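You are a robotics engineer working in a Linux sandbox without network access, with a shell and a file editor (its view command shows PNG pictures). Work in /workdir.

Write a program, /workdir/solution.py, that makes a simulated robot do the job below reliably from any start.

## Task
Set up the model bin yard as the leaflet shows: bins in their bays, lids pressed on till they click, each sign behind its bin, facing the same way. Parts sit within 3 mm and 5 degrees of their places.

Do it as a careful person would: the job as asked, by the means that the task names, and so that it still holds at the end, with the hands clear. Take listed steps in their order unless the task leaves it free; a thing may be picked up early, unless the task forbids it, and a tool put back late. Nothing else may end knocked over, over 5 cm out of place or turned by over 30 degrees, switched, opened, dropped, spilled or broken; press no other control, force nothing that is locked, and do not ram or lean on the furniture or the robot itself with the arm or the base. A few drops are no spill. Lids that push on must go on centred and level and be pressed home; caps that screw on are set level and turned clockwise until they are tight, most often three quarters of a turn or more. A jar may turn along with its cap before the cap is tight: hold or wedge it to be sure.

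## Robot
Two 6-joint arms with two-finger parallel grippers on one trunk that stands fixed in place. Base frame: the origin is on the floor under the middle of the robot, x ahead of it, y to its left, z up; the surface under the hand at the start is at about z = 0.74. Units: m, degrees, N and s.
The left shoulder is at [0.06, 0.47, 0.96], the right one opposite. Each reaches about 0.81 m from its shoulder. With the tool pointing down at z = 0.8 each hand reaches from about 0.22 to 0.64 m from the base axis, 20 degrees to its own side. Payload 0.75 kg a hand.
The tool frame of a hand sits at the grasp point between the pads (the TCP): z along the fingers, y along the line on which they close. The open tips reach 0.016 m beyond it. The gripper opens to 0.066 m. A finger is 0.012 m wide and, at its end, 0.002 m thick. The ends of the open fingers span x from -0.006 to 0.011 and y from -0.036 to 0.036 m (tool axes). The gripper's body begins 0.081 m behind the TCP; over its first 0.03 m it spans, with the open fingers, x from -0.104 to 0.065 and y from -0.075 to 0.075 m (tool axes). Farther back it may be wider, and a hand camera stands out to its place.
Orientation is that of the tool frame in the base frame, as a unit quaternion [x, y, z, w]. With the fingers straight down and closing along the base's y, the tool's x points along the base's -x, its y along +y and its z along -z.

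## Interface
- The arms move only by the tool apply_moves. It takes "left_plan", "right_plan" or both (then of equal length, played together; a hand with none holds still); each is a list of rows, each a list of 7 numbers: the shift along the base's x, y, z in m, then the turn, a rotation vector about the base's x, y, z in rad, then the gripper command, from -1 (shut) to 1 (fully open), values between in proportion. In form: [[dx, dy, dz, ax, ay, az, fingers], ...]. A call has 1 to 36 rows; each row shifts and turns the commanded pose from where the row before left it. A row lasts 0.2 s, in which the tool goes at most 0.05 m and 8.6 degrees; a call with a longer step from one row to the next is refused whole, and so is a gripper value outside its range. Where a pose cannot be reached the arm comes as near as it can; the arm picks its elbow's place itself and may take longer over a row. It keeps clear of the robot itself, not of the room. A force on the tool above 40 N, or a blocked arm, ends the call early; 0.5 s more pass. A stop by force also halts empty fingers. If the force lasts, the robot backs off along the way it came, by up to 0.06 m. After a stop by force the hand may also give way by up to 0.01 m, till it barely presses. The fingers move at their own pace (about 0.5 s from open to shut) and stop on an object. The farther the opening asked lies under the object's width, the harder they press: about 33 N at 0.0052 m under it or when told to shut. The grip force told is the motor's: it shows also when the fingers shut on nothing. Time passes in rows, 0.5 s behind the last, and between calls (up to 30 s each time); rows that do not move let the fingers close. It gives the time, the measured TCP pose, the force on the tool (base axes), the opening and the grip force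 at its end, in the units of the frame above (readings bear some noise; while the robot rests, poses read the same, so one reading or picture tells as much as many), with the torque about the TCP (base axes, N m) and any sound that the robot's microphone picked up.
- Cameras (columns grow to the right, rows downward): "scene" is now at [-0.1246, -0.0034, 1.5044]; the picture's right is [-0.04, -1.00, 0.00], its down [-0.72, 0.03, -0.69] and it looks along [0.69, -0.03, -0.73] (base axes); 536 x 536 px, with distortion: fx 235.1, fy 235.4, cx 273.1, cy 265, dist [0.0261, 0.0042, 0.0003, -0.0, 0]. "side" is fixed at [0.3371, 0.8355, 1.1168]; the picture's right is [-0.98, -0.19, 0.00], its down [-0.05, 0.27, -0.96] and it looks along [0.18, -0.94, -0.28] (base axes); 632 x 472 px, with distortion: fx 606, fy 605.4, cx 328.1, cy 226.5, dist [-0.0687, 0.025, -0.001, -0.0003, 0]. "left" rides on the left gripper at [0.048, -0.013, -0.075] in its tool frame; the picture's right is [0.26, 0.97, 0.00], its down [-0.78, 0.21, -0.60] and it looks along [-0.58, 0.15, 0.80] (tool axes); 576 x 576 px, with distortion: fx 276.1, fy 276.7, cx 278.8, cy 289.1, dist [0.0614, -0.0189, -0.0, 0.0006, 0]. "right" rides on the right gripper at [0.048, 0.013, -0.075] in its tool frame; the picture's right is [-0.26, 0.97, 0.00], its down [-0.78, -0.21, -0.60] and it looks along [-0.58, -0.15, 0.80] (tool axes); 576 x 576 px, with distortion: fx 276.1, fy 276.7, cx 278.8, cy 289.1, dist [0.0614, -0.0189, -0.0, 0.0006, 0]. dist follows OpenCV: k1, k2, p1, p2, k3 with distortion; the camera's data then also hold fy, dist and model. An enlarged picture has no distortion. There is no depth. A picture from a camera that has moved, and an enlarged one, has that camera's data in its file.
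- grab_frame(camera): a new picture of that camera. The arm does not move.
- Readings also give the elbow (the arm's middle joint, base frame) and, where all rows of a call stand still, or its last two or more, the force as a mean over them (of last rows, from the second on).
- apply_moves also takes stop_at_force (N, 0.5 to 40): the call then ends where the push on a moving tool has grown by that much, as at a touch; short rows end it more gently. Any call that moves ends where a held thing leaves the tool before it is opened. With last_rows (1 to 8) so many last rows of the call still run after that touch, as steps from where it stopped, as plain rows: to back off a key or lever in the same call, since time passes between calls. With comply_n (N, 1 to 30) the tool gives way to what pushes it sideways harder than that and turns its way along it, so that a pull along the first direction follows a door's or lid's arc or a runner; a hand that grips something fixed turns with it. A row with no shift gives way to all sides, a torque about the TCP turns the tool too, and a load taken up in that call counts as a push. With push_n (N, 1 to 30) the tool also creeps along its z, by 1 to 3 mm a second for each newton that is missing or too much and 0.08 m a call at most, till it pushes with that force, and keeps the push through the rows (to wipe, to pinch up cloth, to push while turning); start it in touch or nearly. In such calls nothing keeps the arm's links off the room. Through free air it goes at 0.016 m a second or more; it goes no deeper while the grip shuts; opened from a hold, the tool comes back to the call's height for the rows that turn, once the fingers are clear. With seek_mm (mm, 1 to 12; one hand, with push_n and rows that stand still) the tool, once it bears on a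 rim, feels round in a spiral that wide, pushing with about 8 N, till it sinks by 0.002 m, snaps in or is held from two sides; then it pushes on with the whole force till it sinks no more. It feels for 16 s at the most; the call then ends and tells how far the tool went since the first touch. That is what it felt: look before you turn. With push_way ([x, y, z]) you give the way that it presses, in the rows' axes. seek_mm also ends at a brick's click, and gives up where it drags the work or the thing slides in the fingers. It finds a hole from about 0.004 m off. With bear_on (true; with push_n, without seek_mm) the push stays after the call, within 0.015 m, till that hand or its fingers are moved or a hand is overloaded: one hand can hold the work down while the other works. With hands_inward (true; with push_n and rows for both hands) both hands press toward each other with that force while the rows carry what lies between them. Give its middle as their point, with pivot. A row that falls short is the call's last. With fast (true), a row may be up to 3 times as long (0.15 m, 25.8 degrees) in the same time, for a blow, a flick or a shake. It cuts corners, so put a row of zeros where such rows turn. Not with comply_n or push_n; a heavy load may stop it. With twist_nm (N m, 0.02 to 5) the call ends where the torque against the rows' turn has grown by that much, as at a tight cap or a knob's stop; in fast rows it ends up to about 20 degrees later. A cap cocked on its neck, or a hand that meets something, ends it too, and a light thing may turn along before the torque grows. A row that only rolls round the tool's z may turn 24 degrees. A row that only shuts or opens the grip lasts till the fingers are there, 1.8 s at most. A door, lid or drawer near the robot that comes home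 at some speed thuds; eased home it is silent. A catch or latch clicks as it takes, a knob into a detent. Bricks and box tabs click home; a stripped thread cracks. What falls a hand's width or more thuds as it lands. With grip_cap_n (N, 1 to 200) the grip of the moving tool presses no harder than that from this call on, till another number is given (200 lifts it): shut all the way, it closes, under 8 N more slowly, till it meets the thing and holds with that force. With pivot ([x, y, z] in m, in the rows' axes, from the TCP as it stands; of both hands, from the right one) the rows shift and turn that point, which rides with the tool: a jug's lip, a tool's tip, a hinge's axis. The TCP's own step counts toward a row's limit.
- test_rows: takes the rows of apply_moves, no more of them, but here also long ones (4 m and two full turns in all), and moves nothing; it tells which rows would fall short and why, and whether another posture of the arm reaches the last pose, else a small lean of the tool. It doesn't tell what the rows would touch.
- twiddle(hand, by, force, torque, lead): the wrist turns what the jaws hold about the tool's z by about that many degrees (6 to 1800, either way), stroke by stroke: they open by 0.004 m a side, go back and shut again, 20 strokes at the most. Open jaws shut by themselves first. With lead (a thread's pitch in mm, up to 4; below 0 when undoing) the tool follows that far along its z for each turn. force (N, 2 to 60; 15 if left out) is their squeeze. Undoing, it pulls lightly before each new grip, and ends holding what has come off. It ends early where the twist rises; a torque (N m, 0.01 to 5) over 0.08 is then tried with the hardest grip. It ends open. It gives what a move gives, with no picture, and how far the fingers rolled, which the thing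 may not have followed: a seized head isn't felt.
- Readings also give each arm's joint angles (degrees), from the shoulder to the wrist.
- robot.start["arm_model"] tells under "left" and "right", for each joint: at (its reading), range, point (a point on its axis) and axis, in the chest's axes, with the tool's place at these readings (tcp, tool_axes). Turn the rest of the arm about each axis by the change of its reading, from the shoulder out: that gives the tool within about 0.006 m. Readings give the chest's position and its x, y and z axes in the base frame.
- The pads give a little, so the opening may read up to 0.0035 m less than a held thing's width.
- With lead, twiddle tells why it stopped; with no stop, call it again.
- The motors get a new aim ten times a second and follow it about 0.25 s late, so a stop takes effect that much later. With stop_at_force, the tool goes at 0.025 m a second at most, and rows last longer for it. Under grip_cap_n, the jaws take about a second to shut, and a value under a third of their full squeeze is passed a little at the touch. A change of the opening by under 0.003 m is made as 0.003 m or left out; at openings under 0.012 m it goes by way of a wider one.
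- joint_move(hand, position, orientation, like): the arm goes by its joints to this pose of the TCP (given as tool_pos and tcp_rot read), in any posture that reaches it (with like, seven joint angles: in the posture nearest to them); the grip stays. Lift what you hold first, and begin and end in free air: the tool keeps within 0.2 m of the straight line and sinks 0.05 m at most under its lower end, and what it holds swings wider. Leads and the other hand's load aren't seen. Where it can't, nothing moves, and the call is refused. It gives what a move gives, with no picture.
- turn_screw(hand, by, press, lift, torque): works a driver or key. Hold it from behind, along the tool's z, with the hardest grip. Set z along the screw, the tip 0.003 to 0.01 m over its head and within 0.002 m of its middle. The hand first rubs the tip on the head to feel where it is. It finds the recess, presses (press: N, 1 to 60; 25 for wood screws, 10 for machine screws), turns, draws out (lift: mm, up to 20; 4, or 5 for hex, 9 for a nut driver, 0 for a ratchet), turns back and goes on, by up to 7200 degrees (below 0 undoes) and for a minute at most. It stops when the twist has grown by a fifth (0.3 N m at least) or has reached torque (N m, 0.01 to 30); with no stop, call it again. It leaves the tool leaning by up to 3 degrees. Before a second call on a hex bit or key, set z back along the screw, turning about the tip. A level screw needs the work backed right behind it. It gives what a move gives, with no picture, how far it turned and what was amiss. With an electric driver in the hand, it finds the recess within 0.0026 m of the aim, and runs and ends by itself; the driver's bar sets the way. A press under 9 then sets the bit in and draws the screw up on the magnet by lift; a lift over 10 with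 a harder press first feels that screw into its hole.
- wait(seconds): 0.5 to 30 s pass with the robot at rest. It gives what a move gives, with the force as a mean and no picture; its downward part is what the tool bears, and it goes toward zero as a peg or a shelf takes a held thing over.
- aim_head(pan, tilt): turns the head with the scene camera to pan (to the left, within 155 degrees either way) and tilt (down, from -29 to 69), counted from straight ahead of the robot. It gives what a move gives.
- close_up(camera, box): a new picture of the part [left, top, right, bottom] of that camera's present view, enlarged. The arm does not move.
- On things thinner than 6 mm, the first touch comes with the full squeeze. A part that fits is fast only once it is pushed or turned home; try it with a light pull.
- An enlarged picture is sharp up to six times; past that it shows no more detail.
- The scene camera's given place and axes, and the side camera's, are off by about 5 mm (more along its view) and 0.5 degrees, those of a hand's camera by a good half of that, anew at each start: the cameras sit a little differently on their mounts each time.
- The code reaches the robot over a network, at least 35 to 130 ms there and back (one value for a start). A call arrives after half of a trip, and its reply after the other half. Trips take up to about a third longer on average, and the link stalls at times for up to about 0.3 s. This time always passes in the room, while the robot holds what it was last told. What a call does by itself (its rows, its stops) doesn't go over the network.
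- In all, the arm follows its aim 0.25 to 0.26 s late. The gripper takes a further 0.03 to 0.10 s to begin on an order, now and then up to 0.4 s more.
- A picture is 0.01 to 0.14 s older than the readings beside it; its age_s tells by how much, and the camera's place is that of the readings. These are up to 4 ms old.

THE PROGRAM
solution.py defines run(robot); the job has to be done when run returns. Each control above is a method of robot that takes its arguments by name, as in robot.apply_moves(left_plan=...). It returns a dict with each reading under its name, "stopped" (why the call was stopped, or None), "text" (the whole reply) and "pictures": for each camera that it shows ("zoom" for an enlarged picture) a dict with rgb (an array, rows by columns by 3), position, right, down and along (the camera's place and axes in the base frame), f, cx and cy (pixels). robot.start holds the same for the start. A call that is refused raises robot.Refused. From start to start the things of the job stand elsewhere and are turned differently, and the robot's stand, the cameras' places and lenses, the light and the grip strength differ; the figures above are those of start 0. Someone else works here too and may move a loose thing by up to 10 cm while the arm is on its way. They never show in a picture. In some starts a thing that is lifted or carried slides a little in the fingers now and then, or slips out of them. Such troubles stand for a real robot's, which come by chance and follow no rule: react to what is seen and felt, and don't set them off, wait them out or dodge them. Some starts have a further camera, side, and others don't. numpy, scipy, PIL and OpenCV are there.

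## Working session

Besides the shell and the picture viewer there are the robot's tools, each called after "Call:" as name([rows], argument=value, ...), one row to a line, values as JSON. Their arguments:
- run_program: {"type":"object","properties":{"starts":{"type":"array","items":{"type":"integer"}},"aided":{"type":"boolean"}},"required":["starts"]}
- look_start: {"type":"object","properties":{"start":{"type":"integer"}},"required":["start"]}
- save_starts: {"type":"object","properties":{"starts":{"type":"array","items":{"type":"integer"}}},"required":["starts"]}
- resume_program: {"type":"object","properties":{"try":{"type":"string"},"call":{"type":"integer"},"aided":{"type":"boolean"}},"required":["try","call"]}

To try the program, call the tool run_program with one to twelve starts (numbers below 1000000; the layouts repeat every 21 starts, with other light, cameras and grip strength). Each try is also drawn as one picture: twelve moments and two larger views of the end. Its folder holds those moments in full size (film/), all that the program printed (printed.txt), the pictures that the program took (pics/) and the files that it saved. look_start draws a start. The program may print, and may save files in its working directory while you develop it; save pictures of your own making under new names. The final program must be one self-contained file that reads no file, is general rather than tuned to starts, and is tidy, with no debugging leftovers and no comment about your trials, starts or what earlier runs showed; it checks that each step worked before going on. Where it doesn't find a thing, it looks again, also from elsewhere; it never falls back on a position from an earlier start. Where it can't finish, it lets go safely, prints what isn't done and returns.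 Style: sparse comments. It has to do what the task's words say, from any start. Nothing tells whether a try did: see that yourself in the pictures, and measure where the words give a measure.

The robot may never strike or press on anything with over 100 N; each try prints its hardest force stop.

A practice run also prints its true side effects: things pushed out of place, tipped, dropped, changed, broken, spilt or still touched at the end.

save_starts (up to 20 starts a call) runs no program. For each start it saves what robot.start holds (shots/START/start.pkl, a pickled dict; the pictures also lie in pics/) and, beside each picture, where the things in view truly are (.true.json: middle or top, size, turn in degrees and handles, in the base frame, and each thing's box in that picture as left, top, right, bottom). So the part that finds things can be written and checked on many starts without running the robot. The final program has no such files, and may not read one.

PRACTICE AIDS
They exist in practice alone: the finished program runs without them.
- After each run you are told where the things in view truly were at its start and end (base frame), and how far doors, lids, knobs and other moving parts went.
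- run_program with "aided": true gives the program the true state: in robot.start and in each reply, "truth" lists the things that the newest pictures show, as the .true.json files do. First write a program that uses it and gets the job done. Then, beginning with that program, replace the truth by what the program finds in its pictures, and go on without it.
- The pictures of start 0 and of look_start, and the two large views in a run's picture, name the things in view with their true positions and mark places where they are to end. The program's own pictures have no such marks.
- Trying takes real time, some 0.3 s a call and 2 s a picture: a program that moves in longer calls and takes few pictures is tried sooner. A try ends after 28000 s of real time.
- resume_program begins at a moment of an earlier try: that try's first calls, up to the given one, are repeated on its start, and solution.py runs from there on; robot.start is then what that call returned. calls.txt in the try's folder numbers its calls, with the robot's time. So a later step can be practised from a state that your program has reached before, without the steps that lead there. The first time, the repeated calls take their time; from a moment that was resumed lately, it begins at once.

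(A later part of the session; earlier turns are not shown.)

```bash
cd /workdir && cat src/b_vision.py src/c_fit.py src/f_find.py
```

```text
# ---------------------------------------------------------------- pictures

TABLE, BOARD = 0.74, 0.748
# corners of the stretch of table that is searched, and of its white middle
FIELD = np.array([[0.15, -0.68], [0.95, 0.68]])
WHITE_TOP = np.array([[0.25, -0.55], [0.7, 0.33]])
# hue range in degrees and least saturation
TINTS = {'red': (-14, 11, 0.55), 'yellow': (39, 60, 0.64), 'green': (80, 155, 0.45),
         'blue': (212, 245, 0.45), 'brown': (11, 27, 0.42)}
# least brightness, as a share of the table's
GREYS = {'light': 0.5, 'pale': 0.2}


def ramp(x, middle, width):
    return np.clip((x - middle) / width + 0.5, 0, 1)


def within(P, corners):
    return ((P[..., :2] > corners[0]) & (P[..., :2] < corners[1])).all(-1)


class View:
    """A white-balanced, undistorted picture with its camera."""

    def __init__(self, picture, cast=None):
        self.f = np.array([picture['f'], picture.get('fy', picture['f'])], float)
        self.c = np.array([picture['cx'], picture['cy']], float) - 0.5
        axes = np.array([picture['right'], picture['down'], picture['along']], float).T
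        self.T = pose(picture['position'], Rotation.from_matrix(axes).as_matrix())
        rgb = np.asarray(picture['rgb'], np.float32)[..., :3]
        self.size = np.array(rgb.shape[1::-1])
        if np.any(picture.get('dist', 0)):
            K = np.array([[self.f[0], 0, self.c[0]], [0, self.f[1], self.c[1]], [0, 0, 1]])
            maps = cv2.initUndistortRectifyMap(K, np.array(picture['dist'], float), None, K,
                                               tuple(map(int, self.size)), cv2.CV_32FC1)
            rgb = cv2.remap(rgb, *maps, cv2.INTER_LINEAR, borderMode=cv2.BORDER_REPLICATE)
        self.raw = rgb
        smooth = cv2.GaussianBlur(rgb, (0, 0), 1.0)
        self.cast = self.colour_cast(smooth, cast)
        self.rgb = cv2.GaussianBlur(rgb, (0, 0), 0.6) / self.cast
        self.hsv = cv2.cvtColor(smooth / self.cast, cv2.COLOR_RGB2HSV)
        self.white = max(60.0, float(np.percentile(self.hsv[::4, ::4, 2], 90)))
        self.maps = {}

    def colour_cast(self, rgb, before):
        """The colour of the white table top, or the cast known before if little of it shows."""
        uv = np.stack(np.meshgrid(*(np.arange(0, n, 3) for n in self.size)), -1)
        px = rgb[::3, ::3][within(self.on_level(uv, TABLE), WHITE_TOP)]
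        cast = np.ones(3, np.float32) if before is None else before
        for leeway in (0.27, 0.1):
            high, low = (px / cast).max(1), (px / cast).min(1)
            grey = px[(high > 60) & (px.max(1) < 248) & (high - low < leeway * high)]
            if len(grey) < (300 if before is None else 3000):
                return cast if before is None else before
            cast = np.median(grey / grey.mean(1, keepdims=True), 0)
        return cast

    def tint(self, kind):
        """How much each pixel looks like that kind of surface, from 0 to 1."""
        if kind not in self.maps:
            h, s, v = cv2.split(self.hsv)
            if kind in TINTS:
                low, high, least = TINTS[kind]
                off = np.abs((h - (low + high) / 2 + 180) % 360 - 180)
                m = ramp(-off, (low - high) / 2, 4) * ramp(s, least, 0.16) * ramp(s * v, 0.13 * self.white, 10)
            elif kind in GREYS:
                m = ramp(-s, -0.25, 0.15) * ramp(v, GREYS[kind] * self.white, GREYS[kind] / 2 * self.white)
            else:
                m = ramp(-v, -0.25 * self.white, 0.12 * self.white)
            self.maps[kind] = m.astype(np.float32)
        return self.maps[kind]

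    def project(self, P):
        Q = (np.asarray(P) - self.T[:3, 3]) @ self.T[:3, :3]
        return self.c + self.f * Q[..., :2] / np.maximum(Q[..., 2:], 1e-4), Q[..., 2]

    def ray(self, uv):
        d = (np.asarray(uv, float) - self.c) / self.f
        return np.concatenate([d, np.ones(d.shape[:-1] + (1,))], -1) @ self.T[:3, :3].T

    def on_level(self, uv, z):
        d = self.ray(uv)
        return self.T[:3, 3] + d * ((z - self.T[2, 3]) / np.minimum(d[..., 2:], -1e-6))

    def inside(self, uv, margin=0):
        return ((uv > margin) & (uv < self.size - 1 - margin)).all(-1)


def read(image, uv):
    uv = np.asarray(uv, np.float32)
    return cv2.remap(image, uv[..., 0], uv[..., 1], cv2.INTER_LINEAR, borderMode=cv2.BORDER_REPLICATE)


# ---------------------------------------------------------------- shapes

def ring(w, d, z, r=0.0, x=0.0, y=0.0):
    """Counter-clockwise outline of a level rectangle with rounded corners."""
    points = []
    for k, (sx, sy) in enumerate(((1, 1), (-1, 1), (-1, -1), (1, -1))):
        for a in (k + np.linspace(0, 1, 4 if r else 1)) * np.pi / 2:
            points.append((x + sx * (w / 2 - r) + r * np.cos(a), y + sy * (d / 2 - r) + r * np.sin(a), z))
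    return np.array(points)


def block(w, d, z0, z1, r=0.0, x=0.0, y=0.0):
    """A box whose edges are all rounded by r."""
    if not r:
        return np.vstack([ring(w, d, z, 0, x, y) for z in (z0, z1)])
    rings = []
    for a in (0, 0.7, np.pi / 2):
        cut, rise = r * (1 - np.cos(a)), r * (1 - np.sin(a))
        rings += [ring(w - 2 * cut, d - 2 * cut, z, r - cut + 1e-6, x, y) for z in (z0 + rise, z1 - rise)]
    return np.vstack(rings)


class Shape:
    """Convex solids and the outlines drawn on them, given in mm."""

    def __init__(self):
        self.V = np.zeros((0, 3))
        self.solids = []
        self.lines = []

    def _add(self, points):
        first = len(self.V)
        self.V = np.vstack([self.V, np.asarray(points, float) * MM])
        return np.arange(first, len(self.V))

    def solid(self, points, kind=None):
        ids = self._add(points)
        planes = ConvexHull(self.V[ids]).equations
        planes = planes[np.unique(planes.round(5), axis=0, return_index=True)[1]]
        self.solids.append((ids, planes, kind))

    def outline(self, points, kind, sides=None):
        """Counter-clockwise as seen from outside; kind tells what lies within."""
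        ids = self._add(points)
        P = self.V[ids]
        normal = np.cross(P, np.roll(P, -1, 0)).sum(0)
        for k in range(len(ids)) if sides is None else sides:
            self.lines.append((ids[k], ids[(k + 1) % len(ids)], kind, normal / norm(normal)))

    def skin(self, spacing=7 * MM):
        """Points all over the solids' surfaces."""
        points = []
        for ids, _, _ in self.solids:
            for a, b, c in self.V[ids][ConvexHull(self.V[ids]).simplices]:
                n = int(max(norm(b - a), norm(c - a), norm(c - b)) / spacing) + 1
                i, j = np.triu_indices(n + 1)
                points.append(a + np.outer(i, b - a) / n + np.outer(j - i, c - a) / n)
        points = np.vstack(points)
        return points[np.unique(np.round(points / (0.6 * spacing)), axis=0, return_index=True)[1]]

    def distance(self, P):
        """About how far the nearest of the points is."""
        low, high = self.V.min(0) - 0.04, self.V.max(0) + 0.04
        P = P[((P > low) & (P < high)).all(1)]
        if not len(P):
            return 0.04
        return min((P @ planes[:, :3].T + planes[:, 3]).max(1).min() for _, planes, _ in self.solids)


def hidden(eye, P, bodies, behind=None):
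    """Which points are covered, seen from the eye; or lie before a solid of the kind 'behind'."""
    covered = np.zeros(len(P), bool)
    for shape, T in bodies:
        origin = at(inv(T), eye)
        rays = (P - eye) @ T[:3, :3]
        length = np.linalg.norm(rays, axis=1)
        for ids, planes, kind in shape.solids:
            middle = shape.V[ids].mean(0)
            radius = np.linalg.norm(shape.V[ids] - middle, axis=1).max()
            near = np.flatnonzero(np.linalg.norm(np.cross(rays, middle - origin), axis=1) < radius * length)
            if not len(near):
                continue
            slope = rays[near] @ planes[:, :3].T
            t = -(planes[:, :3] @ origin + planes[:, 3]) / np.where(np.abs(slope) < 1e-12, 1e-12, slope)
            enter = np.where(slope < 0, t, 0).max(1)
            leave = np.where(slope >= 0, t, 9).min(1)
            limit = 1 - 1.2 * MM / length[near]
            if behind is not None and kind in TINTS:
                limit = np.where(behind[near] == kind, 9, limit)
            covered[near] |= (enter < leave) & (enter < limit)
    return covered


class Edges:
    """Visible points on the edges of some bodies, with their outward normals in the picture."""

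    def __init__(self, view, bodies, others=(), spacing=5.0):
        eye = view.T[:3, 3]
        rows = []
        for number, (shape, T) in enumerate(bodies):
            W = at(T, shape.V)
            uv, depth = view.project(W)
            sight = at(inv(T), eye)
            lines = [(a, b, kind, 0) for a, b, kind, normal in shape.lines
                     if normal @ (sight - shape.V[a]) > 0.12 * norm(sight - shape.V[a])]
            for ids, _, kind in shape.solids:
                if kind and depth[ids].min() > 0.01:
                    hull = ids[cv2.convexHull(uv[ids].astype(np.float32), clockwise=True, returnPoints=False)[:, 0]]
                    lines += [(a, b, kind, 1) for a, b in zip(hull, np.roll(hull, -1))]
            for a, b, kind, rim in lines:
                near = max(0.04, (depth[a] + depth[b]) / 2)
                span = norm(uv[a] - uv[b]) if min(depth[a], depth[b]) > 0.03 else norm(W[a] - W[b]) * view.f[0] / near
                if span > 0.8 * spacing:
                    n = int(min(span / spacing, 90)) or 1
                    rows += [(number, a, b, t, kind, rim, W[a], W[b]) for t in (np.arange(n) + 0.5) / n]
        self.count = 0
        if not rows:
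            return
        body, a, b, t, kind, rim, A, B = map(np.array, zip(*rows))
        P = A + (B - A) * t[:, None]
        uv, depth = view.project(P)
        along = view.project(P + (B - A) * 1e-3)[0] - uv
        along /= np.linalg.norm(along, axis=1, keepdims=True) + 1e-12
        out = along[:, ::-1] * [-1, 1]
        keep = np.flatnonzero((depth > 0.02) & view.inside(uv, 6))
        everything = list(bodies) + list(others)
        beside = eye + view.ray(uv[keep] + 2.5 * out[keep]) * depth[keep, None]
        clear = ~hidden(eye, P[keep], everything)
        clear &= ~(hidden(eye, beside, everything, kind[keep]) & (rim[keep] > 0))
        keep = keep[clear]
        self.count = len(keep)
        self.body, self.a, self.b, self.t, self.kind = body[keep], a[keep], b[keep], t[keep], kind[keep]
        self.P, self.uv, self.out, self.depth = P[keep], uv[keep], out[keep], depth[keep]

    def evidence(self, view, reach):
        """For each point, how like its edge the picture is at each offset along the normal."""
        steps = np.arange(-reach - 5, reach + 6)
        uv = self.uv[:, None] + steps[None, :, None] * self.out[:, None]
        side = self.out[:, None, ::-1] * [1.3, -1.3]
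        rgb = (read(view.rgb, uv) + read(view.rgb, uv + side) + read(view.rgb, uv - side)) / 3
        slope = np.gradient(rgb, axis=1)
        level = rgb.max(2) + 0.2 * view.white
        strength = np.linalg.norm(slope, axis=2) / np.sqrt(3)
        brighter = slope.mean(2)
        gate = np.ones_like(strength)
        for kind in set(self.kind):
            k = self.kind == kind
            if kind in ('dark', 'black'):
                strength[k] = np.maximum(brighter[k], 0)
            elif kind == 'light':
                strength[k] = np.maximum(-brighter[k], 0)
            if kind in TINTS or kind in ('pale', 'black'):
                m = read(view.tint(kind), uv[k])
                inner = np.maximum(np.roll(m, 2, 1), np.roll(m, 4, 1))
                beyond = np.minimum(np.roll(m, -2, 1), np.roll(m, -4, 1))
                gate[k] = inner if kind == 'pale' else np.clip(1.5 * (inner - beyond), 0.25 * inner, 1)
        gate *= view.inside(uv, 2)
        peak = (strength >= np.roll(strength, 1, 1)) & (strength > np.roll(strength, -1, 1))
        before, after = np.roll(strength, 1, 1), np.roll(strength, -1, 1)
        place = steps + 0.5 * (before - after) / np.minimum(before + after - 2 * strength, -1e-6)
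        score = np.minimum(strength / level / 0.06, 1) ** 2 * gate * peak * (0.7 + 0.3 * np.tanh(5 * strength / level))
        return place[:, 5:-5], score[:, 5:-5]

    def match(self, view, reach):
        place, score = self.evidence(view, int(np.ceil(reach)))
        best = (score * np.exp(-(place / reach) ** 2)).argmax(1)
        rows = np.arange(self.count)
        return place[rows, best], np.where(score[rows, best] > 0.08, score[rows, best], 0)

    def slopes(self, view, centre):
        """Change of each offset with a shift of the bodies and a turn about the centre."""
        a = self.out * view.f / self.depth[:, None]
        g = np.c_[a, -(a * (self.uv - view.c) / view.f).sum(1)] @ view.T[:3, :3].T
        return np.c_[g, np.cross(self.P - centre, g)]


# ---------------------------------------------------------------- fitting shapes to pictures

class Fit:
    """The rigid move D that lays some bodies on a picture, and how well they then lie on it."""

    def __init__(self, D, centre, share=0.0, count=0, information=None):
        self.D, self.share, self.count, self.information = D, share, count, information
        self.step = np.r_[at(D, centre) - centre, turn_of(D[:3, :3])]

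    def good(self, share=0.55, count=25):
        return self.share >= share and self.count >= count


def about(centre, step):
    R = turn(step[3:])
    return pose(centre + step[:3] - R @ centre, R)


def spread(shift, rise, lean, yaw):
    """Covariance of a pose from its uncertainties in mm and degrees."""
    return np.diag(np.square([shift * MM, shift * MM, rise * MM, lean * DEG, lean * DEG, yaw * DEG]))


def refine(view, bodies, centre, prior, others=(), start=None, reaches=(8, 5, 3, 2)):
    """Pulls the edges of the bodies onto those in the picture."""
    D = np.eye(4) if start is None else start
    stiffness = np.linalg.inv(prior)
    fit = Fit(D, centre)
    for reach in reaches:
        here = at(D, centre)
        edges = Edges(view, [(shape, D @ T) for shape, T in bodies], others)
        if edges.count < 8:
            return Fit(D, centre)
        offset, trust = edges.match(view, reach)
        _, which, many = np.unique(np.c_[edges.body, edges.a, edges.b], axis=0, return_inverse=True, return_counts=True)
        # points on one edge err together
        trust = trust / (0.25 + 0.04 * many[which.ravel()])
        J, step = edges.slopes(view, here), np.zeros(6)
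        for width in np.geomspace(reach, max(0.7, reach / 4), 6):
            w = trust / (1 + ((offset - J @ step) / width) ** 2) ** 2
            information = J.T @ (J * w[:, None])
            step = np.linalg.solve(information + stiffness, J.T @ (w * offset) - stiffness @ fit.step)
        D = about(here, step) @ D
        hit = (np.abs(offset - J @ step) < np.maximum(1.2, 0.5 * MM * view.f[0] / edges.depth)) & (trust > 0)
        fit = Fit(D, centre, float(hit.mean()), int(hit.sum()), information)
    return fit


def slide(view, bodies, centre, reach, others):
    """Rough matches by colour, from sliding the outlines over the picture."""
    eye = view.T[:3, 3]
    edges = Edges(view, bodies, others, spacing=8)
    if edges.count < 8:
        return []
    kinds = edges.kind
    use = np.flatnonzero([kind in (*TINTS, *GREYS, 'black') for kind in kinds])
    if len(use) < 6:
        return []
    use = use[np.linspace(0, len(use) - 1, min(len(use), 140)).astype(int)]
    stride = max(2.0, reach / 14)
    grid = np.arange(-reach, reach + 0.1, stride)
    shifts = np.array(list(itertools.product(grid, grid)))
    sight = (centre - eye) / norm(centre - eye)
    middle = view.project(centre)[0]
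    turns = np.array([turn(np.cross(sight, ray / norm(ray))) for ray in view.ray(middle + shifts)])
    found = []
    for roll, far in itertools.product((-4 * DEG, 0, 4 * DEG), (0.94, 1, 1.06)):
        D = about(centre, np.r_[(far - 1) * (centre - eye), roll * sight])
        uv = view.project(eye + np.einsum('sij,pj->spi', turns, at(D, edges.P[use]) - eye))[0]
        score = np.zeros(len(shifts))
        for kind in set(kinds[use]):
            k = kinds[use] == kind
            out = edges.out[use][k] * (1 + stride)
            score += (read(view.tint(kind), uv[:, k] - out) - read(view.tint(kind), uv[:, k] + out)).sum(1)
        score *= 1 - 0.15 * (shifts ** 2).sum(1) / reach ** 2
        for i in np.argsort(-score)[:12]:
            found.append((score[i] / len(use), shifts[i], pose(eye - turns[i] @ eye, turns[i]) @ D))
    best = []
    for item in sorted(found, key=lambda item: -item[0]):
        if len(best) < 3 and all(norm(item[1] - other[1]) > 2.5 * stride for other in best):
            best.append(item)
    return [D for _, _, D in best]


def locate(view, bodies, centre, prior, others, reach, enough):
    """Like refine, but from a guess that may be off by so many pixels."""
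    fits = [refine(view, bodies, centre, prior, others)]
    if reach > 20 or not fits[0].good(enough):
        middle = np.mean([at(T, shape.V).mean(0) for shape, T in bodies], 0)
        if not view.inside(view.project(middle)[0], 60):
            middle = centre
        starts = [None] + slide(view, bodies, middle, max(reach, 16), others)
        fits += [refine(view, bodies, centre, prior, others, D, (12, 8, 5, 3, 2)) for D in starts]
    return max(fits, key=lambda fit: fit.count * fit.share)


# ---------------------------------------------------------------- finding things on the table

def plan_view(wide, tiles):
    """The scene camera's pictures joined into one that looks straight down, a pixel to a millimetre."""
    eye = wide.T[:3, 3]
    rows, columns = np.round((FIELD[1] - FIELD[0]) / MM).astype(int)
    corners = np.float32([[0, 0], [columns, 0], [columns, rows], [0, rows]])
    ground = np.c_[FIELD[1] - MM * corners[:, ::-1], np.full(4, TABLE)]

    def laid(view, image):
        H = cv2.getPerspectiveTransform(view.project(ground)[0].astype(np.float32), corners)
        return cv2.warpPerspective(image, H, (int(columns), int(rows)))

    rgb = laid(wide, wide.raw)
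    brightness = rgb.mean(2)
    for tile in tiles:
        covered = laid(tile, np.ones(tile.size[::-1], np.float32)) > 0.999
        if covered.any():
            sharp = laid(tile, tile.raw)[covered]
            rgb[covered] = sharp * (brightness[covered].mean() / sharp.mean())
    cy, cx = (FIELD[1] - eye[:2]) / MM + 0.5
    return View({'rgb': rgb, 'position': eye, 'right': [0, -1, 0], 'down': [-1, 0, 0], 'along': -UP,
                 'f': (eye[2] - TABLE) / MM, 'cx': cx, 'cy': cy}, wide.cast)


def painted(view, bodies, corner, size, colour):
    """A window in which 1 marks the colour, 2 what is black, 3 the first body's rest and 4 the other bodies."""
    canvas = np.zeros(size[::-1], np.uint8)
    layers = []
    for number, (shape, T) in enumerate(bodies):
        uv, depth = view.project(at(T, shape.V))
        for ids, _, kind in shape.solids:
            if depth[ids].min() > 0.005:
                mark = 4 if number else 1 if kind == colour else 2 if kind == 'black' else 3
                layers.append((norm(at(T, shape.V[ids].mean(0)) - view.T[:3, 3]) + 0.2 * (kind == 'dark'), uv[ids], mark))
    for _, points, mark in sorted(layers, key=lambda layer: -layer[0]):
        cv2.fillConvexPoly(canvas, cv2.convexHull(np.round((points - corner) * 16).astype(np.int32)), mark, shift=4)
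    shape, T = bodies[0]
    sight = at(inv(T), view.T[:3, 3])
    panel = [a for a, _, kind, normal in shape.lines if kind == 'pale' and normal @ (sight - shape.V[a]) > 0]
    if panel:
        points = view.project(at(T, shape.V[panel]))[0]
        cv2.fillConvexPoly(canvas, cv2.convexHull(np.round((points - corner) * 16).astype(np.int32)), 3, shift=4)
    return canvas


def claimed(view, bodies, corner, size, colour):
    """Where in a window the bodies account for the colour."""
    mask = np.zeros(size[::-1], bool)
    for shape, T in bodies:
        if any(kind == colour for _, _, kind in shape.solids):
            mask |= painted(view, [(shape, T)], corner, size, colour) == 1
    return mask


def window(image, corner, size):
    return cv2.warpAffine(image, np.array([[1, 0, -corner[0]], [0, 1, -corner[1]]], float), tuple(map(int, size)))


def frame_of(view, thing, T, border):
    uv = np.clip(view.project(at(T, thing.shape.V))[0], -200, view.size + 200)
    corner = np.floor(uv.min(0)).astype(int) - border
    return corner, np.ceil(uv.max(0)).astype(int) + border - corner


def likeness(view, thing, T, others=(), alone=False):
    """How well the thing's colours agree with the picture there, from 0 to 1; alone: where no other body has them."""
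    corner, size = frame_of(view, thing, T, 12)
    marks = painted(view, [thing.body(T), *others], corner, size, thing.colour)
    seen = window(np.ones(view.size[::-1], np.float32), corner, size) > 0
    tint, black = window(view.tint(thing.colour), corner, size), window(view.tint('black'), corner, size)
    own, wheels = (marks == 1) & seen, (marks == 2) & seen
    near = cv2.dilate(own.astype(np.uint8), np.ones((17, 17))).astype(bool) & ~own & (marks != 4)
    if alone:
        own &= ~claimed(view, others, corner, size, thing.colour)
    # deep shade tells little about the colour
    lit = 1 - 0.75 * black * (1 - tint)
    return (tint[own].sum() + 2 * black[wheels].sum()) / (lit[own].sum() + 2 * wheels.sum() + tint[near].sum() + 30)


def patches(tint, colour, least):
    mask = cv2.morphologyEx((tint > 0.5).astype(np.uint8), cv2.MORPH_CLOSE, np.ones((5, 5)))
    _, _, stats, middles = cv2.connectedComponentsWithStats(mask)
    found = []
    for (x, y, w, h, area), middle in zip(stats[1:], middles[1:]):
        if area >= least:
            found.append(middle)
            if min(w, h) > 20 and 90 < max(w, h) < 260 and colour != 'brown':
                found += [np.array([x + w * a, y + h * b]) for a in (0.25, 0.75) for b in (0.25, 0.75)]
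    return found


def guesses(view, thing, rests, others, count, reach=24):
    """The likeliest places where a patch of the thing's colour has the thing's outline."""
    taken = claimed(view, others, np.zeros(2), view.size, thing.colour).astype(np.uint8)
    tint, black = view.tint(thing.colour) * (1 - cv2.dilate(taken, np.ones((5, 5)))), view.tint('black')
    found = []
    for middle, rest in itertools.product(patches(tint, thing.colour, 1500 if thing.kind == 'base' else 250), rests):
        ground = view.on_level(middle, thing.centre(rest)[2])
        if not within(ground, FIELD):
            continue
        for yaw in np.arange(0, 360, 6 if thing.kind == 'base' else 15) * DEG:
            T = flat(0, 0, 0, yaw) @ rest
            T = shifted(T, ground - thing.centre(T))
            corner, size = frame_of(view, thing, T, 8)
            marks = painted(view, [thing.body(T)], corner, size, thing.colour)
            own, wheels = (marks == 1).astype(np.float32), (marks == 2).astype(np.float32)
            weights = own - (cv2.dilate(own, np.ones((15, 15))) - own)
            score = cv2.matchTemplate(window(tint, corner - reach, size + 2 * reach), weights, cv2.TM_CCORR)
            if wheels.any():
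                score += cv2.matchTemplate(window(black, corner - reach, size + 2 * reach), 2 * wheels, cv2.TM_CCORR)
            _, best, _, place = cv2.minMaxLoc(score / (own.sum() + 2 * wheels.sum() + 30))
            found.append((best, shifted(T, view.on_level(middle + np.array(place) - reach, ground[2]) - ground)))
    kept = []
    for best, T in sorted(found, key=lambda item: -item[0]):
        if best < 0.25 or len(kept) == count:
            break
        if all(norm(off[:3]) > 0.02 or norm(off[3:]) > 25 * DEG for off in (gap(T, other) for other in kept)):
            kept.append(T)
    return kept


def find(view, thing, starts, others):
    """How well the thing fits the picture near the best of these poses, and its pose there."""
    def tried(T):
        fit = refine(view, [thing.body(T)], thing.centre(T), spread(10, 1, 0.3, 10), others)
        return np.sqrt(fit.share * likeness(view, thing, fit.D @ T, others, True)) * min(1, fit.count / 15), fit.D @ T

    found = [(score, T) for score, T in map(tried, starts) if not thing.refuted(T)]
    return top(map(tried, thing.twins(top(found)[1]))) if found else (0, None)
```

```bash
cd /workdir && for s in 100 101 113 115; do grep -n -B14 -A22 'PLACED.*lid False' runs/023_start$s/trace.txt | cut -c1-170 | grep -v -- '->  *\[' | head -42; echo ------; done | head -170; cat t/rep.py
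```

```text
509-[381 562s] hover [-0.1 -0.3  7.7 -0.   0.   0.1]
510-[382 563s] enter [-0.5  2.2  2.   0.1  0.  -0. ] [ 0.3 -0.8  7.2]
511-[383 564s] down [-0.1  2.5  1.7  0.5 -0.1 -0.1] [ 1.9  2.3 10.1]
512-[384 564s]   base right 0.93 202 [ 0.4 -0.1  0.2  0.   0.   0. ]
514-[384 564s]    yellow lid 0.64 84 0.98 [ 0.2 -0.4  0.4 -0.5 -1.1 -0.4]
515-[384 564s]     -> 
516-[384 564s] seen [ 0.5  1.2  1.6  0.  -0.9 -0.5]
517-[385 566s]    ! ['heard: snap']
518-[385 566s] pressed 18 snap [ 0.5  3.4  1.3  0.5 -1.2 -0.6] [-3.  -3.6 18.6]
519-[388 569s]    yellow lid 0.8 96 0.96 [-0.5 -6.2  2.  -1.5  0.8 -0.7]
520-[388 569s]     -> 
521-[388 569s]   base right 0.94 326 [-0.1 -0.4  0.1 -0.   0.  -0. ]
523:[388 569s] PLACED yellow lid False [-0.  -2.7  3.3 -0.9 -0.5 -1.3]
524-[388 569s] TAKE yellow lid True 21.173032877327508 [-0.  0. -1.] 0.011
525-[391 576s]    yellow lid 0.93 178 0.97 [-0.5  3.1 -2.3  0.4  0.1  0.5]
526-[391 576s]     -> 
527-[393 578s]    yellow lid 0.92 145 0.97 [-0.   0.1  0.2  0.2 -0.1  0. ]
528-[393 578s]    yellow lid 0.53 87 0.93 [ 0.4  3.6  4.4  0.2 -0.1 -0.3]
529-[393 578s]     -> 
530-[394 578s]    yellow lid 0.91 142 0.97 [ 0.  -0.1  0.   0.1 -0.1  0. ]
531-[394 578s]     -> 
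532-[394 578s]   base right 0.98 360 [-0.2  0.1  0.1 -0.   0.   0. ]
534-[394 578s] TAKE yellow sign True 23.9747770327404 [ 0.     0.259 -0.966] 0.045
535-[397 585s]    yellow sign 0.83 103 0.78 [ 1.9 -9.8  1.2 -0.1  0.  -0.8]
536-[397 585s]    yellow sign 0.74 64 0.41 [ 1.6 -9.7  1.1  0.2  1.1 -0.5]
537-[397 585s]     -> 
538-[397 585s]    blue sign 0.61 14 0.0 [ 5.3  1.4  0.4  0.  -0.1 -0.3]
539-[397 585s]    red sign 0.88 119 0.88 [ 2.7 -9.2  1.6  0.  -0.1 -1.7]
540-[397 585s]     -> 
541-[397 585s]    green sign 0.99 82 0.64 [  2.2 -10.7   0.9  -0.1  -0.2  -1.7]
542-[397 585s]     -> 
543-[399 588s]    yellow sign 0.87 125 0.8 [ 0.1 -0.4  0.3 -0.1  0.  -0.1]
544-[399 588s]    yellow sign 0.83 84 0.41 [-0.1 -0.4  0.1  0.1  0.8  0.4]
545-[399 588s]     -> 
------
283-[231 321s] down [ 0.5 -0.1  0.9  0.2 -0.   0.3] [-4.5 -5.8 10. ]
284-[232 321s]   base right 0.99 266 [ 0.  -0.1 -0.1  0.   0.   0. ]
286-[232 321s]    red lid 0.87 111 0.91 [ 0.1  0.4  0.8  0.6 -0.1  0.2]
287-[232 321s]     -> 
288-[232 321s] seen [-0.3  0.7  1.3  0.7 -0.1  0.6]
289-[233 323s] pressed 18  [ 1.9  1.8  1.   1.1 -0.6  0.8] [-5.7 -7.5 19.5]
290-[234 325s] pressed 24  [ 2.7  2.3  0.7  1.1 -0.6  0.8] [ -9.6 -11.   26.6]
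291-[235 326s]    ! ['heard: snap']
292-[235 326s] pressed 30 snap [ 2.9  2.3  0.1  1.2 -0.7  0.8] [-10.7 -12.6  35.3]
293-[238 330s]    red lid 0.63 119 0.87 [-0.7  1.7  8.3  3.2  1.2 -0.1]
294-[238 330s]     -> 
295-[238 330s]   base right 0.97 325 [-0.1  0.2  0.3  0.  -0.   0.1]
297:[238 330s] PLACED red lid False [2.  4.4 8.4 4.4 0.5 0.6]
298-[238 330s] TAKE blue lid True 21.172778120818126 [-0.  0. -1.] 0.011
299-[241 336s]    blue lid 0.95 159 0.91 [ 0.2  0.4  0.1  0.2  0.9 -0.6]
300-[241 336s]     -> 
301-[241 336s]    yellow lid 0.73 113 0.96 [-8.  -5.9 -0.6 -0.3 -0.3 -1. ]
302-[241 336s]     -> 
303-[243 338s]    blue lid 0.9 159 0.87 [-0.4  0.   0.4  0.1  0.6  0.1]
304-[243 338s]    blue lid 0.52 94 0.84 [0.4 0.6 0.7 1.2 0.2 0.2]
305-[243 338s]     -> 
306-[246 342s] grip blue lid 0.0107 [ 0.3 -0.7 -0.4 -0.1 -0.2  0. ]
307-[248 343s]    blue lid 0.92 140 0.83 [-0.1 -0.   1.   0.3 -0.1 -0.3]
308-[248 343s]     -> 
309-[250 348s]   base right 0.87 294 [-0.2  0.4 -0.4  0.  -0.   0. ]
311-[250 348s]    blue lid 0.82 108 0.94 [ 0.3  0.9  0.7 -0.6 -0.6  0.3]
312-[250 348s]     -> 
313-[253 350s]   base right 0.83 274 [-0.2 -0.1 -0.1  0.  -0.  -0. ]
315-[253 350s]    blue lid 0.88 106 0.96 [ 0.5  0.2  0.4 -0.7  0.3  1.4]
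316-[253 350s]     -> 
317-[253 350s] above [ 0.2 -1.4  8.4 -0.7  0.7  1.1]
318-[254 352s] hover [ 0.5 -0.2  7.  -0.2  0.   0.3]
319-[255 353s] enter [ 0.2  1.7  3.2  0.2 -0.2  0.3] [0.9 0.7 3.6]
------
428-[328 489s] hover [ 0.5 -0.3  8.4 -0.1  0.1  0.1]
429-[329 490s] enter [ 1.9  1.5  3.4  0.3 -0.2  0.4] [1.3 2.  4.8]
430-[330 492s] down [ 2.1 -0.2  1.6  0.  -0.1 -0.1] [3.5 4.  9.5]
431-[331 492s]   base right 0.92 235 [0.1 0.3 0.2 0.  0.  0. ]
433-[331 492s]    blue lid 0.75 115 0.97 [ 0.6 -1.1  1.4 -0.  -1.  -1.8]
434-[331 492s]     -> 
435-[331 492s] seen [ 2.1  0.   2.9  0.1 -1.1 -1.9]
436-[332 494s]    ! ['heard: snap']
437-[332 494s] pressed 18 snap [ 3.7  0.1  2.4  0.6 -1.4 -2.2] [-0.4 -0.5 19.4]
438-[335 496s]    blue lid 0.76 130 0.97 [-3.  -1.9  2.9 -2.5 -1.3  1.4]
439-[335 496s]     -> 
440-[335 496s]   base right 0.94 245 [ 0.2 -0.1  0.2 -0.   0.  -0. ]
442:[335 496s] PLACED blue lid False [ 0.8 -2.1  5.3 -1.9 -2.8 -0.8]
443-[335 496s] TAKE blue lid True 21.134855516442553 [-0. -0. -1.] 0.029
444-[338 502s]    blue lid 0.94 182 0.97 [-0.4  3.  -3.4  0.7  1.2  0.5]
445-[338 502s]     -> 
446-[340 503s]    blue lid 0.86 184 0.97 [-0.2 -0.1 -0.8  0.4  0.9 -0. ]
447-[340 503s]    blue lid 0.66 117 0.97 [-4.1  0.3 -5.9  0.6  0.3 -0.1]
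448-[340 503s]     -> 
449-[341 503s]    blue lid 0.91 193 0.97 [-0.1  0.  -0.3  1.   0.9 -0.1]
450-[341 503s]     -> 
451-[341 503s]   base right 0.89 199 [-0.2  0.4  0.1 -0.   0.   0. ]
453-[341 503s] TAKE green lid True 17.10200049007811 [-0.174  0.    -0.985] 0.011
454-[344 510s]    green lid 0.9 180 0.97 [ 0.8  0.8  2.  -0.2  0.3 -0. ]
455-[344 510s]    green lid 0.66 132 0.93 [-0.7  0.4  7.2  0.1  0.1 -0.1]
456-[344 510s]     -> 
457-[344 510s]    yellow lid 0.86 209 0.91 [ 0.3  0.6  1.6  0.2 -0.   0.1]
458-[344 510s]     -> 
459-[346 512s]    green lid 0.96 181 0.98 [-0.  -0.1 -0.  -0.6  0.2  0. ]
460-[346 512s]     -> 
461-[348 514s] grip green lid 0.0108 [-0.7  0.9  0.7 -0.1  0.6  0.2]
462-[350 516s]    green lid 0.9 159 0.96 [ 2.2  0.  -0.   1.7  0.3 -0. ]
463-[350 516s]     -> 
464-[352 521s]   base right 0.93 254 [-0.3 -0.2  0.1 -0.   0.   0. ]
------
445-[321 463s] enter [-0.3  0.4  2.   0.3  0.1  0.4] [-0.4  2.1  9.5]
446-[322 465s] down [ 0.   0.6  2.   0.2 -0.   0.2] [-1.9 -5.3  7.4]
447-[323 465s]   base right 0.89 300 [ 0.1  0.4  0.1  0.  -0.  -0. ]
449-[323 465s]    yellow lid 0.7 112 0.98 [-0.   0.   0.   0.1  0.1  0. ]
450-[323 465s]     -> 
451-[323 465s] seen [0.1 0.5 1.6 0.3 0.  0.2]
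452-[324 467s] pressed 18  [ 3.   3.5  1.4  0.9 -0.9  0.4] [-4.1 -5.5 19.7]
453-[325 469s]    ! ['heard: snap']
454-[325 469s] pressed 24 snap [ 4.6  4.9  0.6  1.3 -1.2  0.5] [-4.7 -6.6 26.9]
455-[328 471s]    yellow lid 0.63 83 0.95 [ 1.2 -5.2 -0.6 -2.8 10.8 -3.2]
456-[328 471s]     -> 
457-[328 471s]   base right 0.84 390 [-0.2 -0.3 -0.2  0.   0.  -0. ]
459:[328 471s] PLACED yellow lid False [ 4.4 -0.5  0.1 -1.5  9.5 -2.7]
460-[328 471s] TAKE yellow lid True 19.232026709606362 [-0. -0. -1.] 0.029
461-[331 475s]    yellow lid 0.62 110 0.96 [-4.8  0.3  2.8  0.5 -0.3  2.8]
462-[331 475s]    yellow lid 0.54 84 0.96 [-6.8 -0.3 -4.6  0.1 -0.4  1.5]
463-[331 475s]     -> 
464-[333 477s]    yellow lid 0.56 103 0.97 [-0.  -0.3  0.4  0.5 -0.3  0.1]
465-[333 477s]    yellow lid 0.51 100 0.93 [-1.  -1.7  5.8  0.3 -0.2  0. ]
466-[333 477s]     -> 
467-[334 477s]    yellow lid 0.94 177 0.98 [-0.5  0.2 -2.5  1.1 -9.  -0.1]
468-[334 477s]     -> 
469-[334 477s]   base right 0.97 544 [ 0.2 -0.1 -0.2  0.   0.   0. ]
471-[334 477s] TAKE yellow sign True 23.965876227950147 [ 0.     0.259 -0.966] 0.045
472-[337 484s]    yellow sign 0.86 107 0.83 [-0.   0.   0.  -0.1 -0.1 -0.2]
473-[337 484s]    yellow sign 0.86 72 0.43 [ 0.   0.  -0.1 -0.1  0.1 -0.2]
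474-[337 484s]     -> 
475-[337 484s]    blue sign 0.7 30 0.6 [ 1.1  0.6 -1.1  0.1 -0.4 -0.8]
476-[337 484s]     -> 
477-[337 484s]    red sign 0.9 123 0.89 [-1.4  0.2 -0.  -0.1  0.1 -1.4]
478-[337 484s]     -> 
479-[337 484s]    green sign 0.93 76 0.61 [-1.4 -2.3  1.5  0.  -0.3 -1. ]
480-[337 484s]     -> 
481-[339 486s]    yellow sign 0.91 126 0.83 [-0.1  0.4 -0.1  0.   0.   0.2]
------
"""rep.py run used|new call call ...: replays and draws the state after these looks"""
import sys,devlog,glob,numpy as np,pickle
from dbg import draw,sheet
run,which=sys.argv[1:3]; want=set(map(int,sys.argv[3:]))
rp=devlog.Replay(run)
src=open(rp.dir+'/core_used.py' if which=='used' else '/workdir/core.py').read()
ns={'__name__':'core'}; exec(compile(src,'core_used.py','exec'),ns)
ims=[]; pend={}; state={}
class P:
    def __init__(s): s.start=rp.start; s.Refused=rp.Refused; s.truth={}; s.calls=[0]; s.t=0; devlog.Proxy.keep(s,rp.start)
    def __getattr__(s,name):
        def call(**k):
            if name!='close_up' and pend:
                sight,arm,view,i=pend.pop('v')
                state[i]=dict(view=view.__dict__|{'maps':{}},things={t.name:t.T for t in [sight.base]+sight.parts},tool=arm.tool,width=arm.width)
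                ims.append(draw(view,ns['Edges'](view,sight.bodies(),ns['fingers_at'](arm.tool,arm.width)),scale=1.5))
            if want and rp.i>=max(want) and name!='close_up': raise devlog.End('done')
            r=getattr(rp,name)(**k); s.calls.append(0); devlog.Proxy.keep(s,r); return r
        return call
p=P(); f=open('/tmp/trace.txt','w')
ns['trace']=lambda *a:print(f'[{rp.i}]',*a,file=f,flush=True); ns['miss']=lambda th:devlog.miss(p,th,ns)
look=ns['Sight'].look
def look2(s,arm):
    v=look(s,arm)
    if rp.i in want: pend['v']=(s,arm,v,rp.i)
    return v
ns['Sight'].look=look2
try: ns['run'](p)
except devlog.End as e: print(e)
if ims: sheet(ims,min(len(ims),2 if len(ims)<5 else 3),size=800 if len(ims)<5 else 640)
pickle.dump(state,open('/tmp/state.pkl','wb'))
```

```bash
cd /workdir && grep -n -B16 -A40 'TROUBLE' runs/023_start112/trace.txt | cut -c1-190 | grep -v -- '-> *$' | grep -v '\] check'; echo -----; grep -n -B14 -A8 'TROUBLE' runs/023_start113/trace.txt | cut -c1-190 | grep -v -- '-> *$'
```

```text
102-[101 158s]    green bin 0.8 135 0.82 [-0.3  1.2  0.1 -0.1  0.5  0.2]
103-[101 158s]    green bin 0.57 108 0.74 [-0.3  2.2  1.2 -0.6 -1.4  0.2]
104-[101 158s]    green bin 0.71 110 0.8 [ 0.   1.3 -0.2  0.1  0.2  0.3]
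105-[101 158s]    green bin 0.52 93 0.78 [ 2.4  1.3 -2.  -1.  -3.   0.9]
107-[101 158s]    red bin 0.75 77 0.88 [ 0.8 -0.8 -1.3 -0.2 -0.3 -1.2]
109-[103 162s]    green bin 0.81 153 0.81 [ 0.3 -0.2 -0.2 -0.   0.  -0. ]
110-[103 162s]    green bin 0.55 114 0.73 [ 0.6  1.   0.6  0.1 -2.3  0.2]
111-[103 162s]    green bin 0.71 121 0.78 [ 0.5 -0.1 -0.4  0.2 -0.2  0.1]
112-[103 162s]    green bin 0.47 94 0.76 [ 2.5  0.  -1.8 -0.9 -3.   0.9]
114-[107 168s] grip green bin 0.0462 [-0.1 -0.   1.1 -0.  -0.  -0.2]
115-[109 169s]    green bin 0.62 143 0.81 [ 0.1 -0.   0.6 -0.2  0.  -0.2]
117-[111 181s]    ! ['stopped in row 9 (left hand): the held thing left the tool; the commanded pose is now the measured one']
118:[111 181s] TROUBLE the green bin slipped out
119-[118 190s] find base 0.93
120-[120 194s]   base left 0.95 531 [ 5.6 -2.7  0.3  0.   0.  -0.4]
121-[120 194s]     ->  [-0.2 -0.1 -0.2 -1.8 -2.8  5.1]
122-[120 194s] mend 0.944954128440367 721 [-3.457 -0.186  0.67  -0.042  0.035  0.427]
127-[120 194s] refit 0.45 
133-[120 194s] refit 0.83 
135-[120 194s] refit 0.68 
137-[120 194s] refit 0.85 
139-[120 194s] refit 0.8 
140-[120 194s] survey green bin 0.91 
141-[120 194s] TAKE green bin True 23.99114694052998 [ 0.     0.174 -0.985] 0.047
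142-[123 200s]    green bin 0.95 138 0.83 [-0.3 -0.8 -0.5 -0.1  0.2 -0.2]
144-[125 202s]    green bin 0.92 144 0.83 [-0.1  0.6 -0.2  0.1 -0.   0.1]
146-[126 202s]    green bin 0.91 142 0.82 [-0.  0. -0.  0. -0. -0.]
148-[126 202s]   base left 0.95 534 [-0.6 -0.2 -0.4 -0.1 -0.  -0. ]
149-[126 202s]     ->  [-0.1 -0.2 -0.2 -1.8 -2.8  5.2]
150-[126 202s] TAKE blue bin True 19.920573594547946 [ 0.     0.342 -0.94 ] 0.047
151-[128 208s]    blue bin 0.76 120 0.84 [ 0.9 -0.   0.7 -0.   0.1 -0. ]
152-[128 208s]    blue bin 0.56 102 0.79 [ 1.5 -2.3 -2.6 -1.8  0.2 -0.5]
153-[128 208s]    blue bin 0.68 115 0.76 [ 0.8  0.   0.7  0.1  0.2 -0.2]
154-[128 208s]    blue bin 0.57 106 0.76 [ 1.4 -2.1 -2.5 -1.6  0.4 -0.5]
156-[128 208s]    red bin 0.79 46 0.8 [ 1.1 -1.6  0.6 -0.1  0.1 -0.1]
158-[130 211s]    blue bin 0.69 124 0.86 [-1.5  0.2 -0.4 -0.   0.1 -0.2]
-----
17-[12 18s] survey blue sign 0.71 
18-[12 18s] survey yellow sign 0.73 
19-[12 18s] survey red sign 0.86 
20-[12 18s] survey green sign 0.83 
21-[12 18s] base off [-197.123  283.87     0.       0.       0.    -110.582]
22-[12 18s] slide right [-20.     58.     28.333] [ 0.     0.276 -0.961] 22 35
23-[15 32s]   base right 0.92 575 [ 0.   0.   0.  -0.1 -0.1 -0.1]
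24-[15 32s]     ->  [-0.4 -0.1 -0.3  3.7  0.8 -3.6]
25-[17 34s]   base right 0.92 541 [-0.1 -0.3  0.   0.  -0.1  0. ]
26-[17 34s]     ->  [-0.4 -0.1 -0.3  3.7  0.8 -3.5]
27-[21 39s] grip base 0.0308 [-0.2 -1.1 -0.3  0.4  0.2 -0.2]
28-[24 42s]   track 0.99 0  0.0304 [ 11.5   6.6 -11.1] [ 2.8  3.2 -5.8  1.9  0.8  3.1]
29-[26 44s]   track 0.98 6  0.0326 [-4.7 -9.6 -2.3] [ 8.6  4.3 -5.5  1.1  3.5 11.1]
30-[27 47s]    ! ['stopped in row 7 (right hand): the held thing left the tool; the commanded pose is now the measured one']
31:[27 47s] TROUBLE the base slipped out
32-[31 52s]   base right 0.12 94 [-33.8  28.6  -0.    0.    0.   -2.5]
33-[33 56s]   base right 0.22 145 [ 2.7 27.3  0.   0.  -0.  -5.8]
34-[35 61s]   base right 0.96 593 [-18.8  23.2   0.3   0.1   0.  -12.8]
35-[35 61s]     ->  [-0.4 -0.1 -0.3  3.7  0.8 -3.5]
36-[35 61s] base off [-159.224  209.792    0.       0.       0.     -78.488]
37-[35 61s] slide left [20. 58. 25.] [ 0.5    0.    -0.866] 16 29
38-[38 70s]   base left 0.96 440 [12.7 -9.5 -2.8  1.8  1.3 -2.5]
39-[38 70s]     ->  [ 0.2 -0.2 -0.1 -0.9 -1.6 -0.1]
--
223-[175 259s]     ->  [-0.4 -0.1 -0.8 -1.  -1.9 -1.1]
224-[175 259s] PLACED blue bin True [0. 0. 0. 0. 0. 0.]
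225-[175 259s] TAKE red bin True 1.5896863769194116 [ 0.226 -0.574 -0.787] 0.047
226-[178 267s]    red bin 0.68 124 0.81 [-1.7 -0.6  0.6  0.3  0.4 -0.6]
227-[178 267s]    red bin 0.54 100 0.78 [ 0.9 -2.8 -0.3 -1.  -1.  -1.9]
228-[178 267s]    red bin 0.64 100 0.78 [-1.1 -1.4  0.3  0.1 -0.1 -0.8]
229-[178 267s]    red bin 0.57 95 0.81 [ 0.2 -2.1 -0.  -1.1 -0.4 -1.2]
231-[180 270s]    red bin 0.67 135 0.85 [ 0.3 -0.1  0.1 -0.  -0.1  0. ]
232-[180 270s]    red bin 0.54 115 0.81 [ 2.5 -1.8 -0.5 -1.3 -1.1 -1. ]
233-[180 270s]    red bin 0.67 115 0.81 [ 1.  -0.9 -0.3 -0.3 -0.6 -0.3]
234-[180 270s]    red bin 0.59 110 0.85 [ 2.4 -1.9 -0.7 -1.6 -0.9 -0.5]
236-[184 276s] grip red bin 0.0524 [-3.7  2.5 -6.1  0.3  0.7  0.2]
237:[186 278s] TROUBLE the fingers missed the red bin
238-[193 284s] find base 0.88
239-[195 288s]   base left 0.93 506 [ 17.6 -10.4   0.1   0.    0.   -1.2]
240-[195 288s]     ->  [-0.4 -0.1 -0.8 -1.  -1.9 -1.1]
241-[195 288s] mend 0.8816326530612245 648 [-11.487   1.649   2.483  -0.074   0.146   1.211]
242-[195 288s] check blue bin 0.91
243-[195 288s] check yellow bin 0.89
244-[195 288s] check red bin 0.77
245-[195 288s] check green bin 0.88
```

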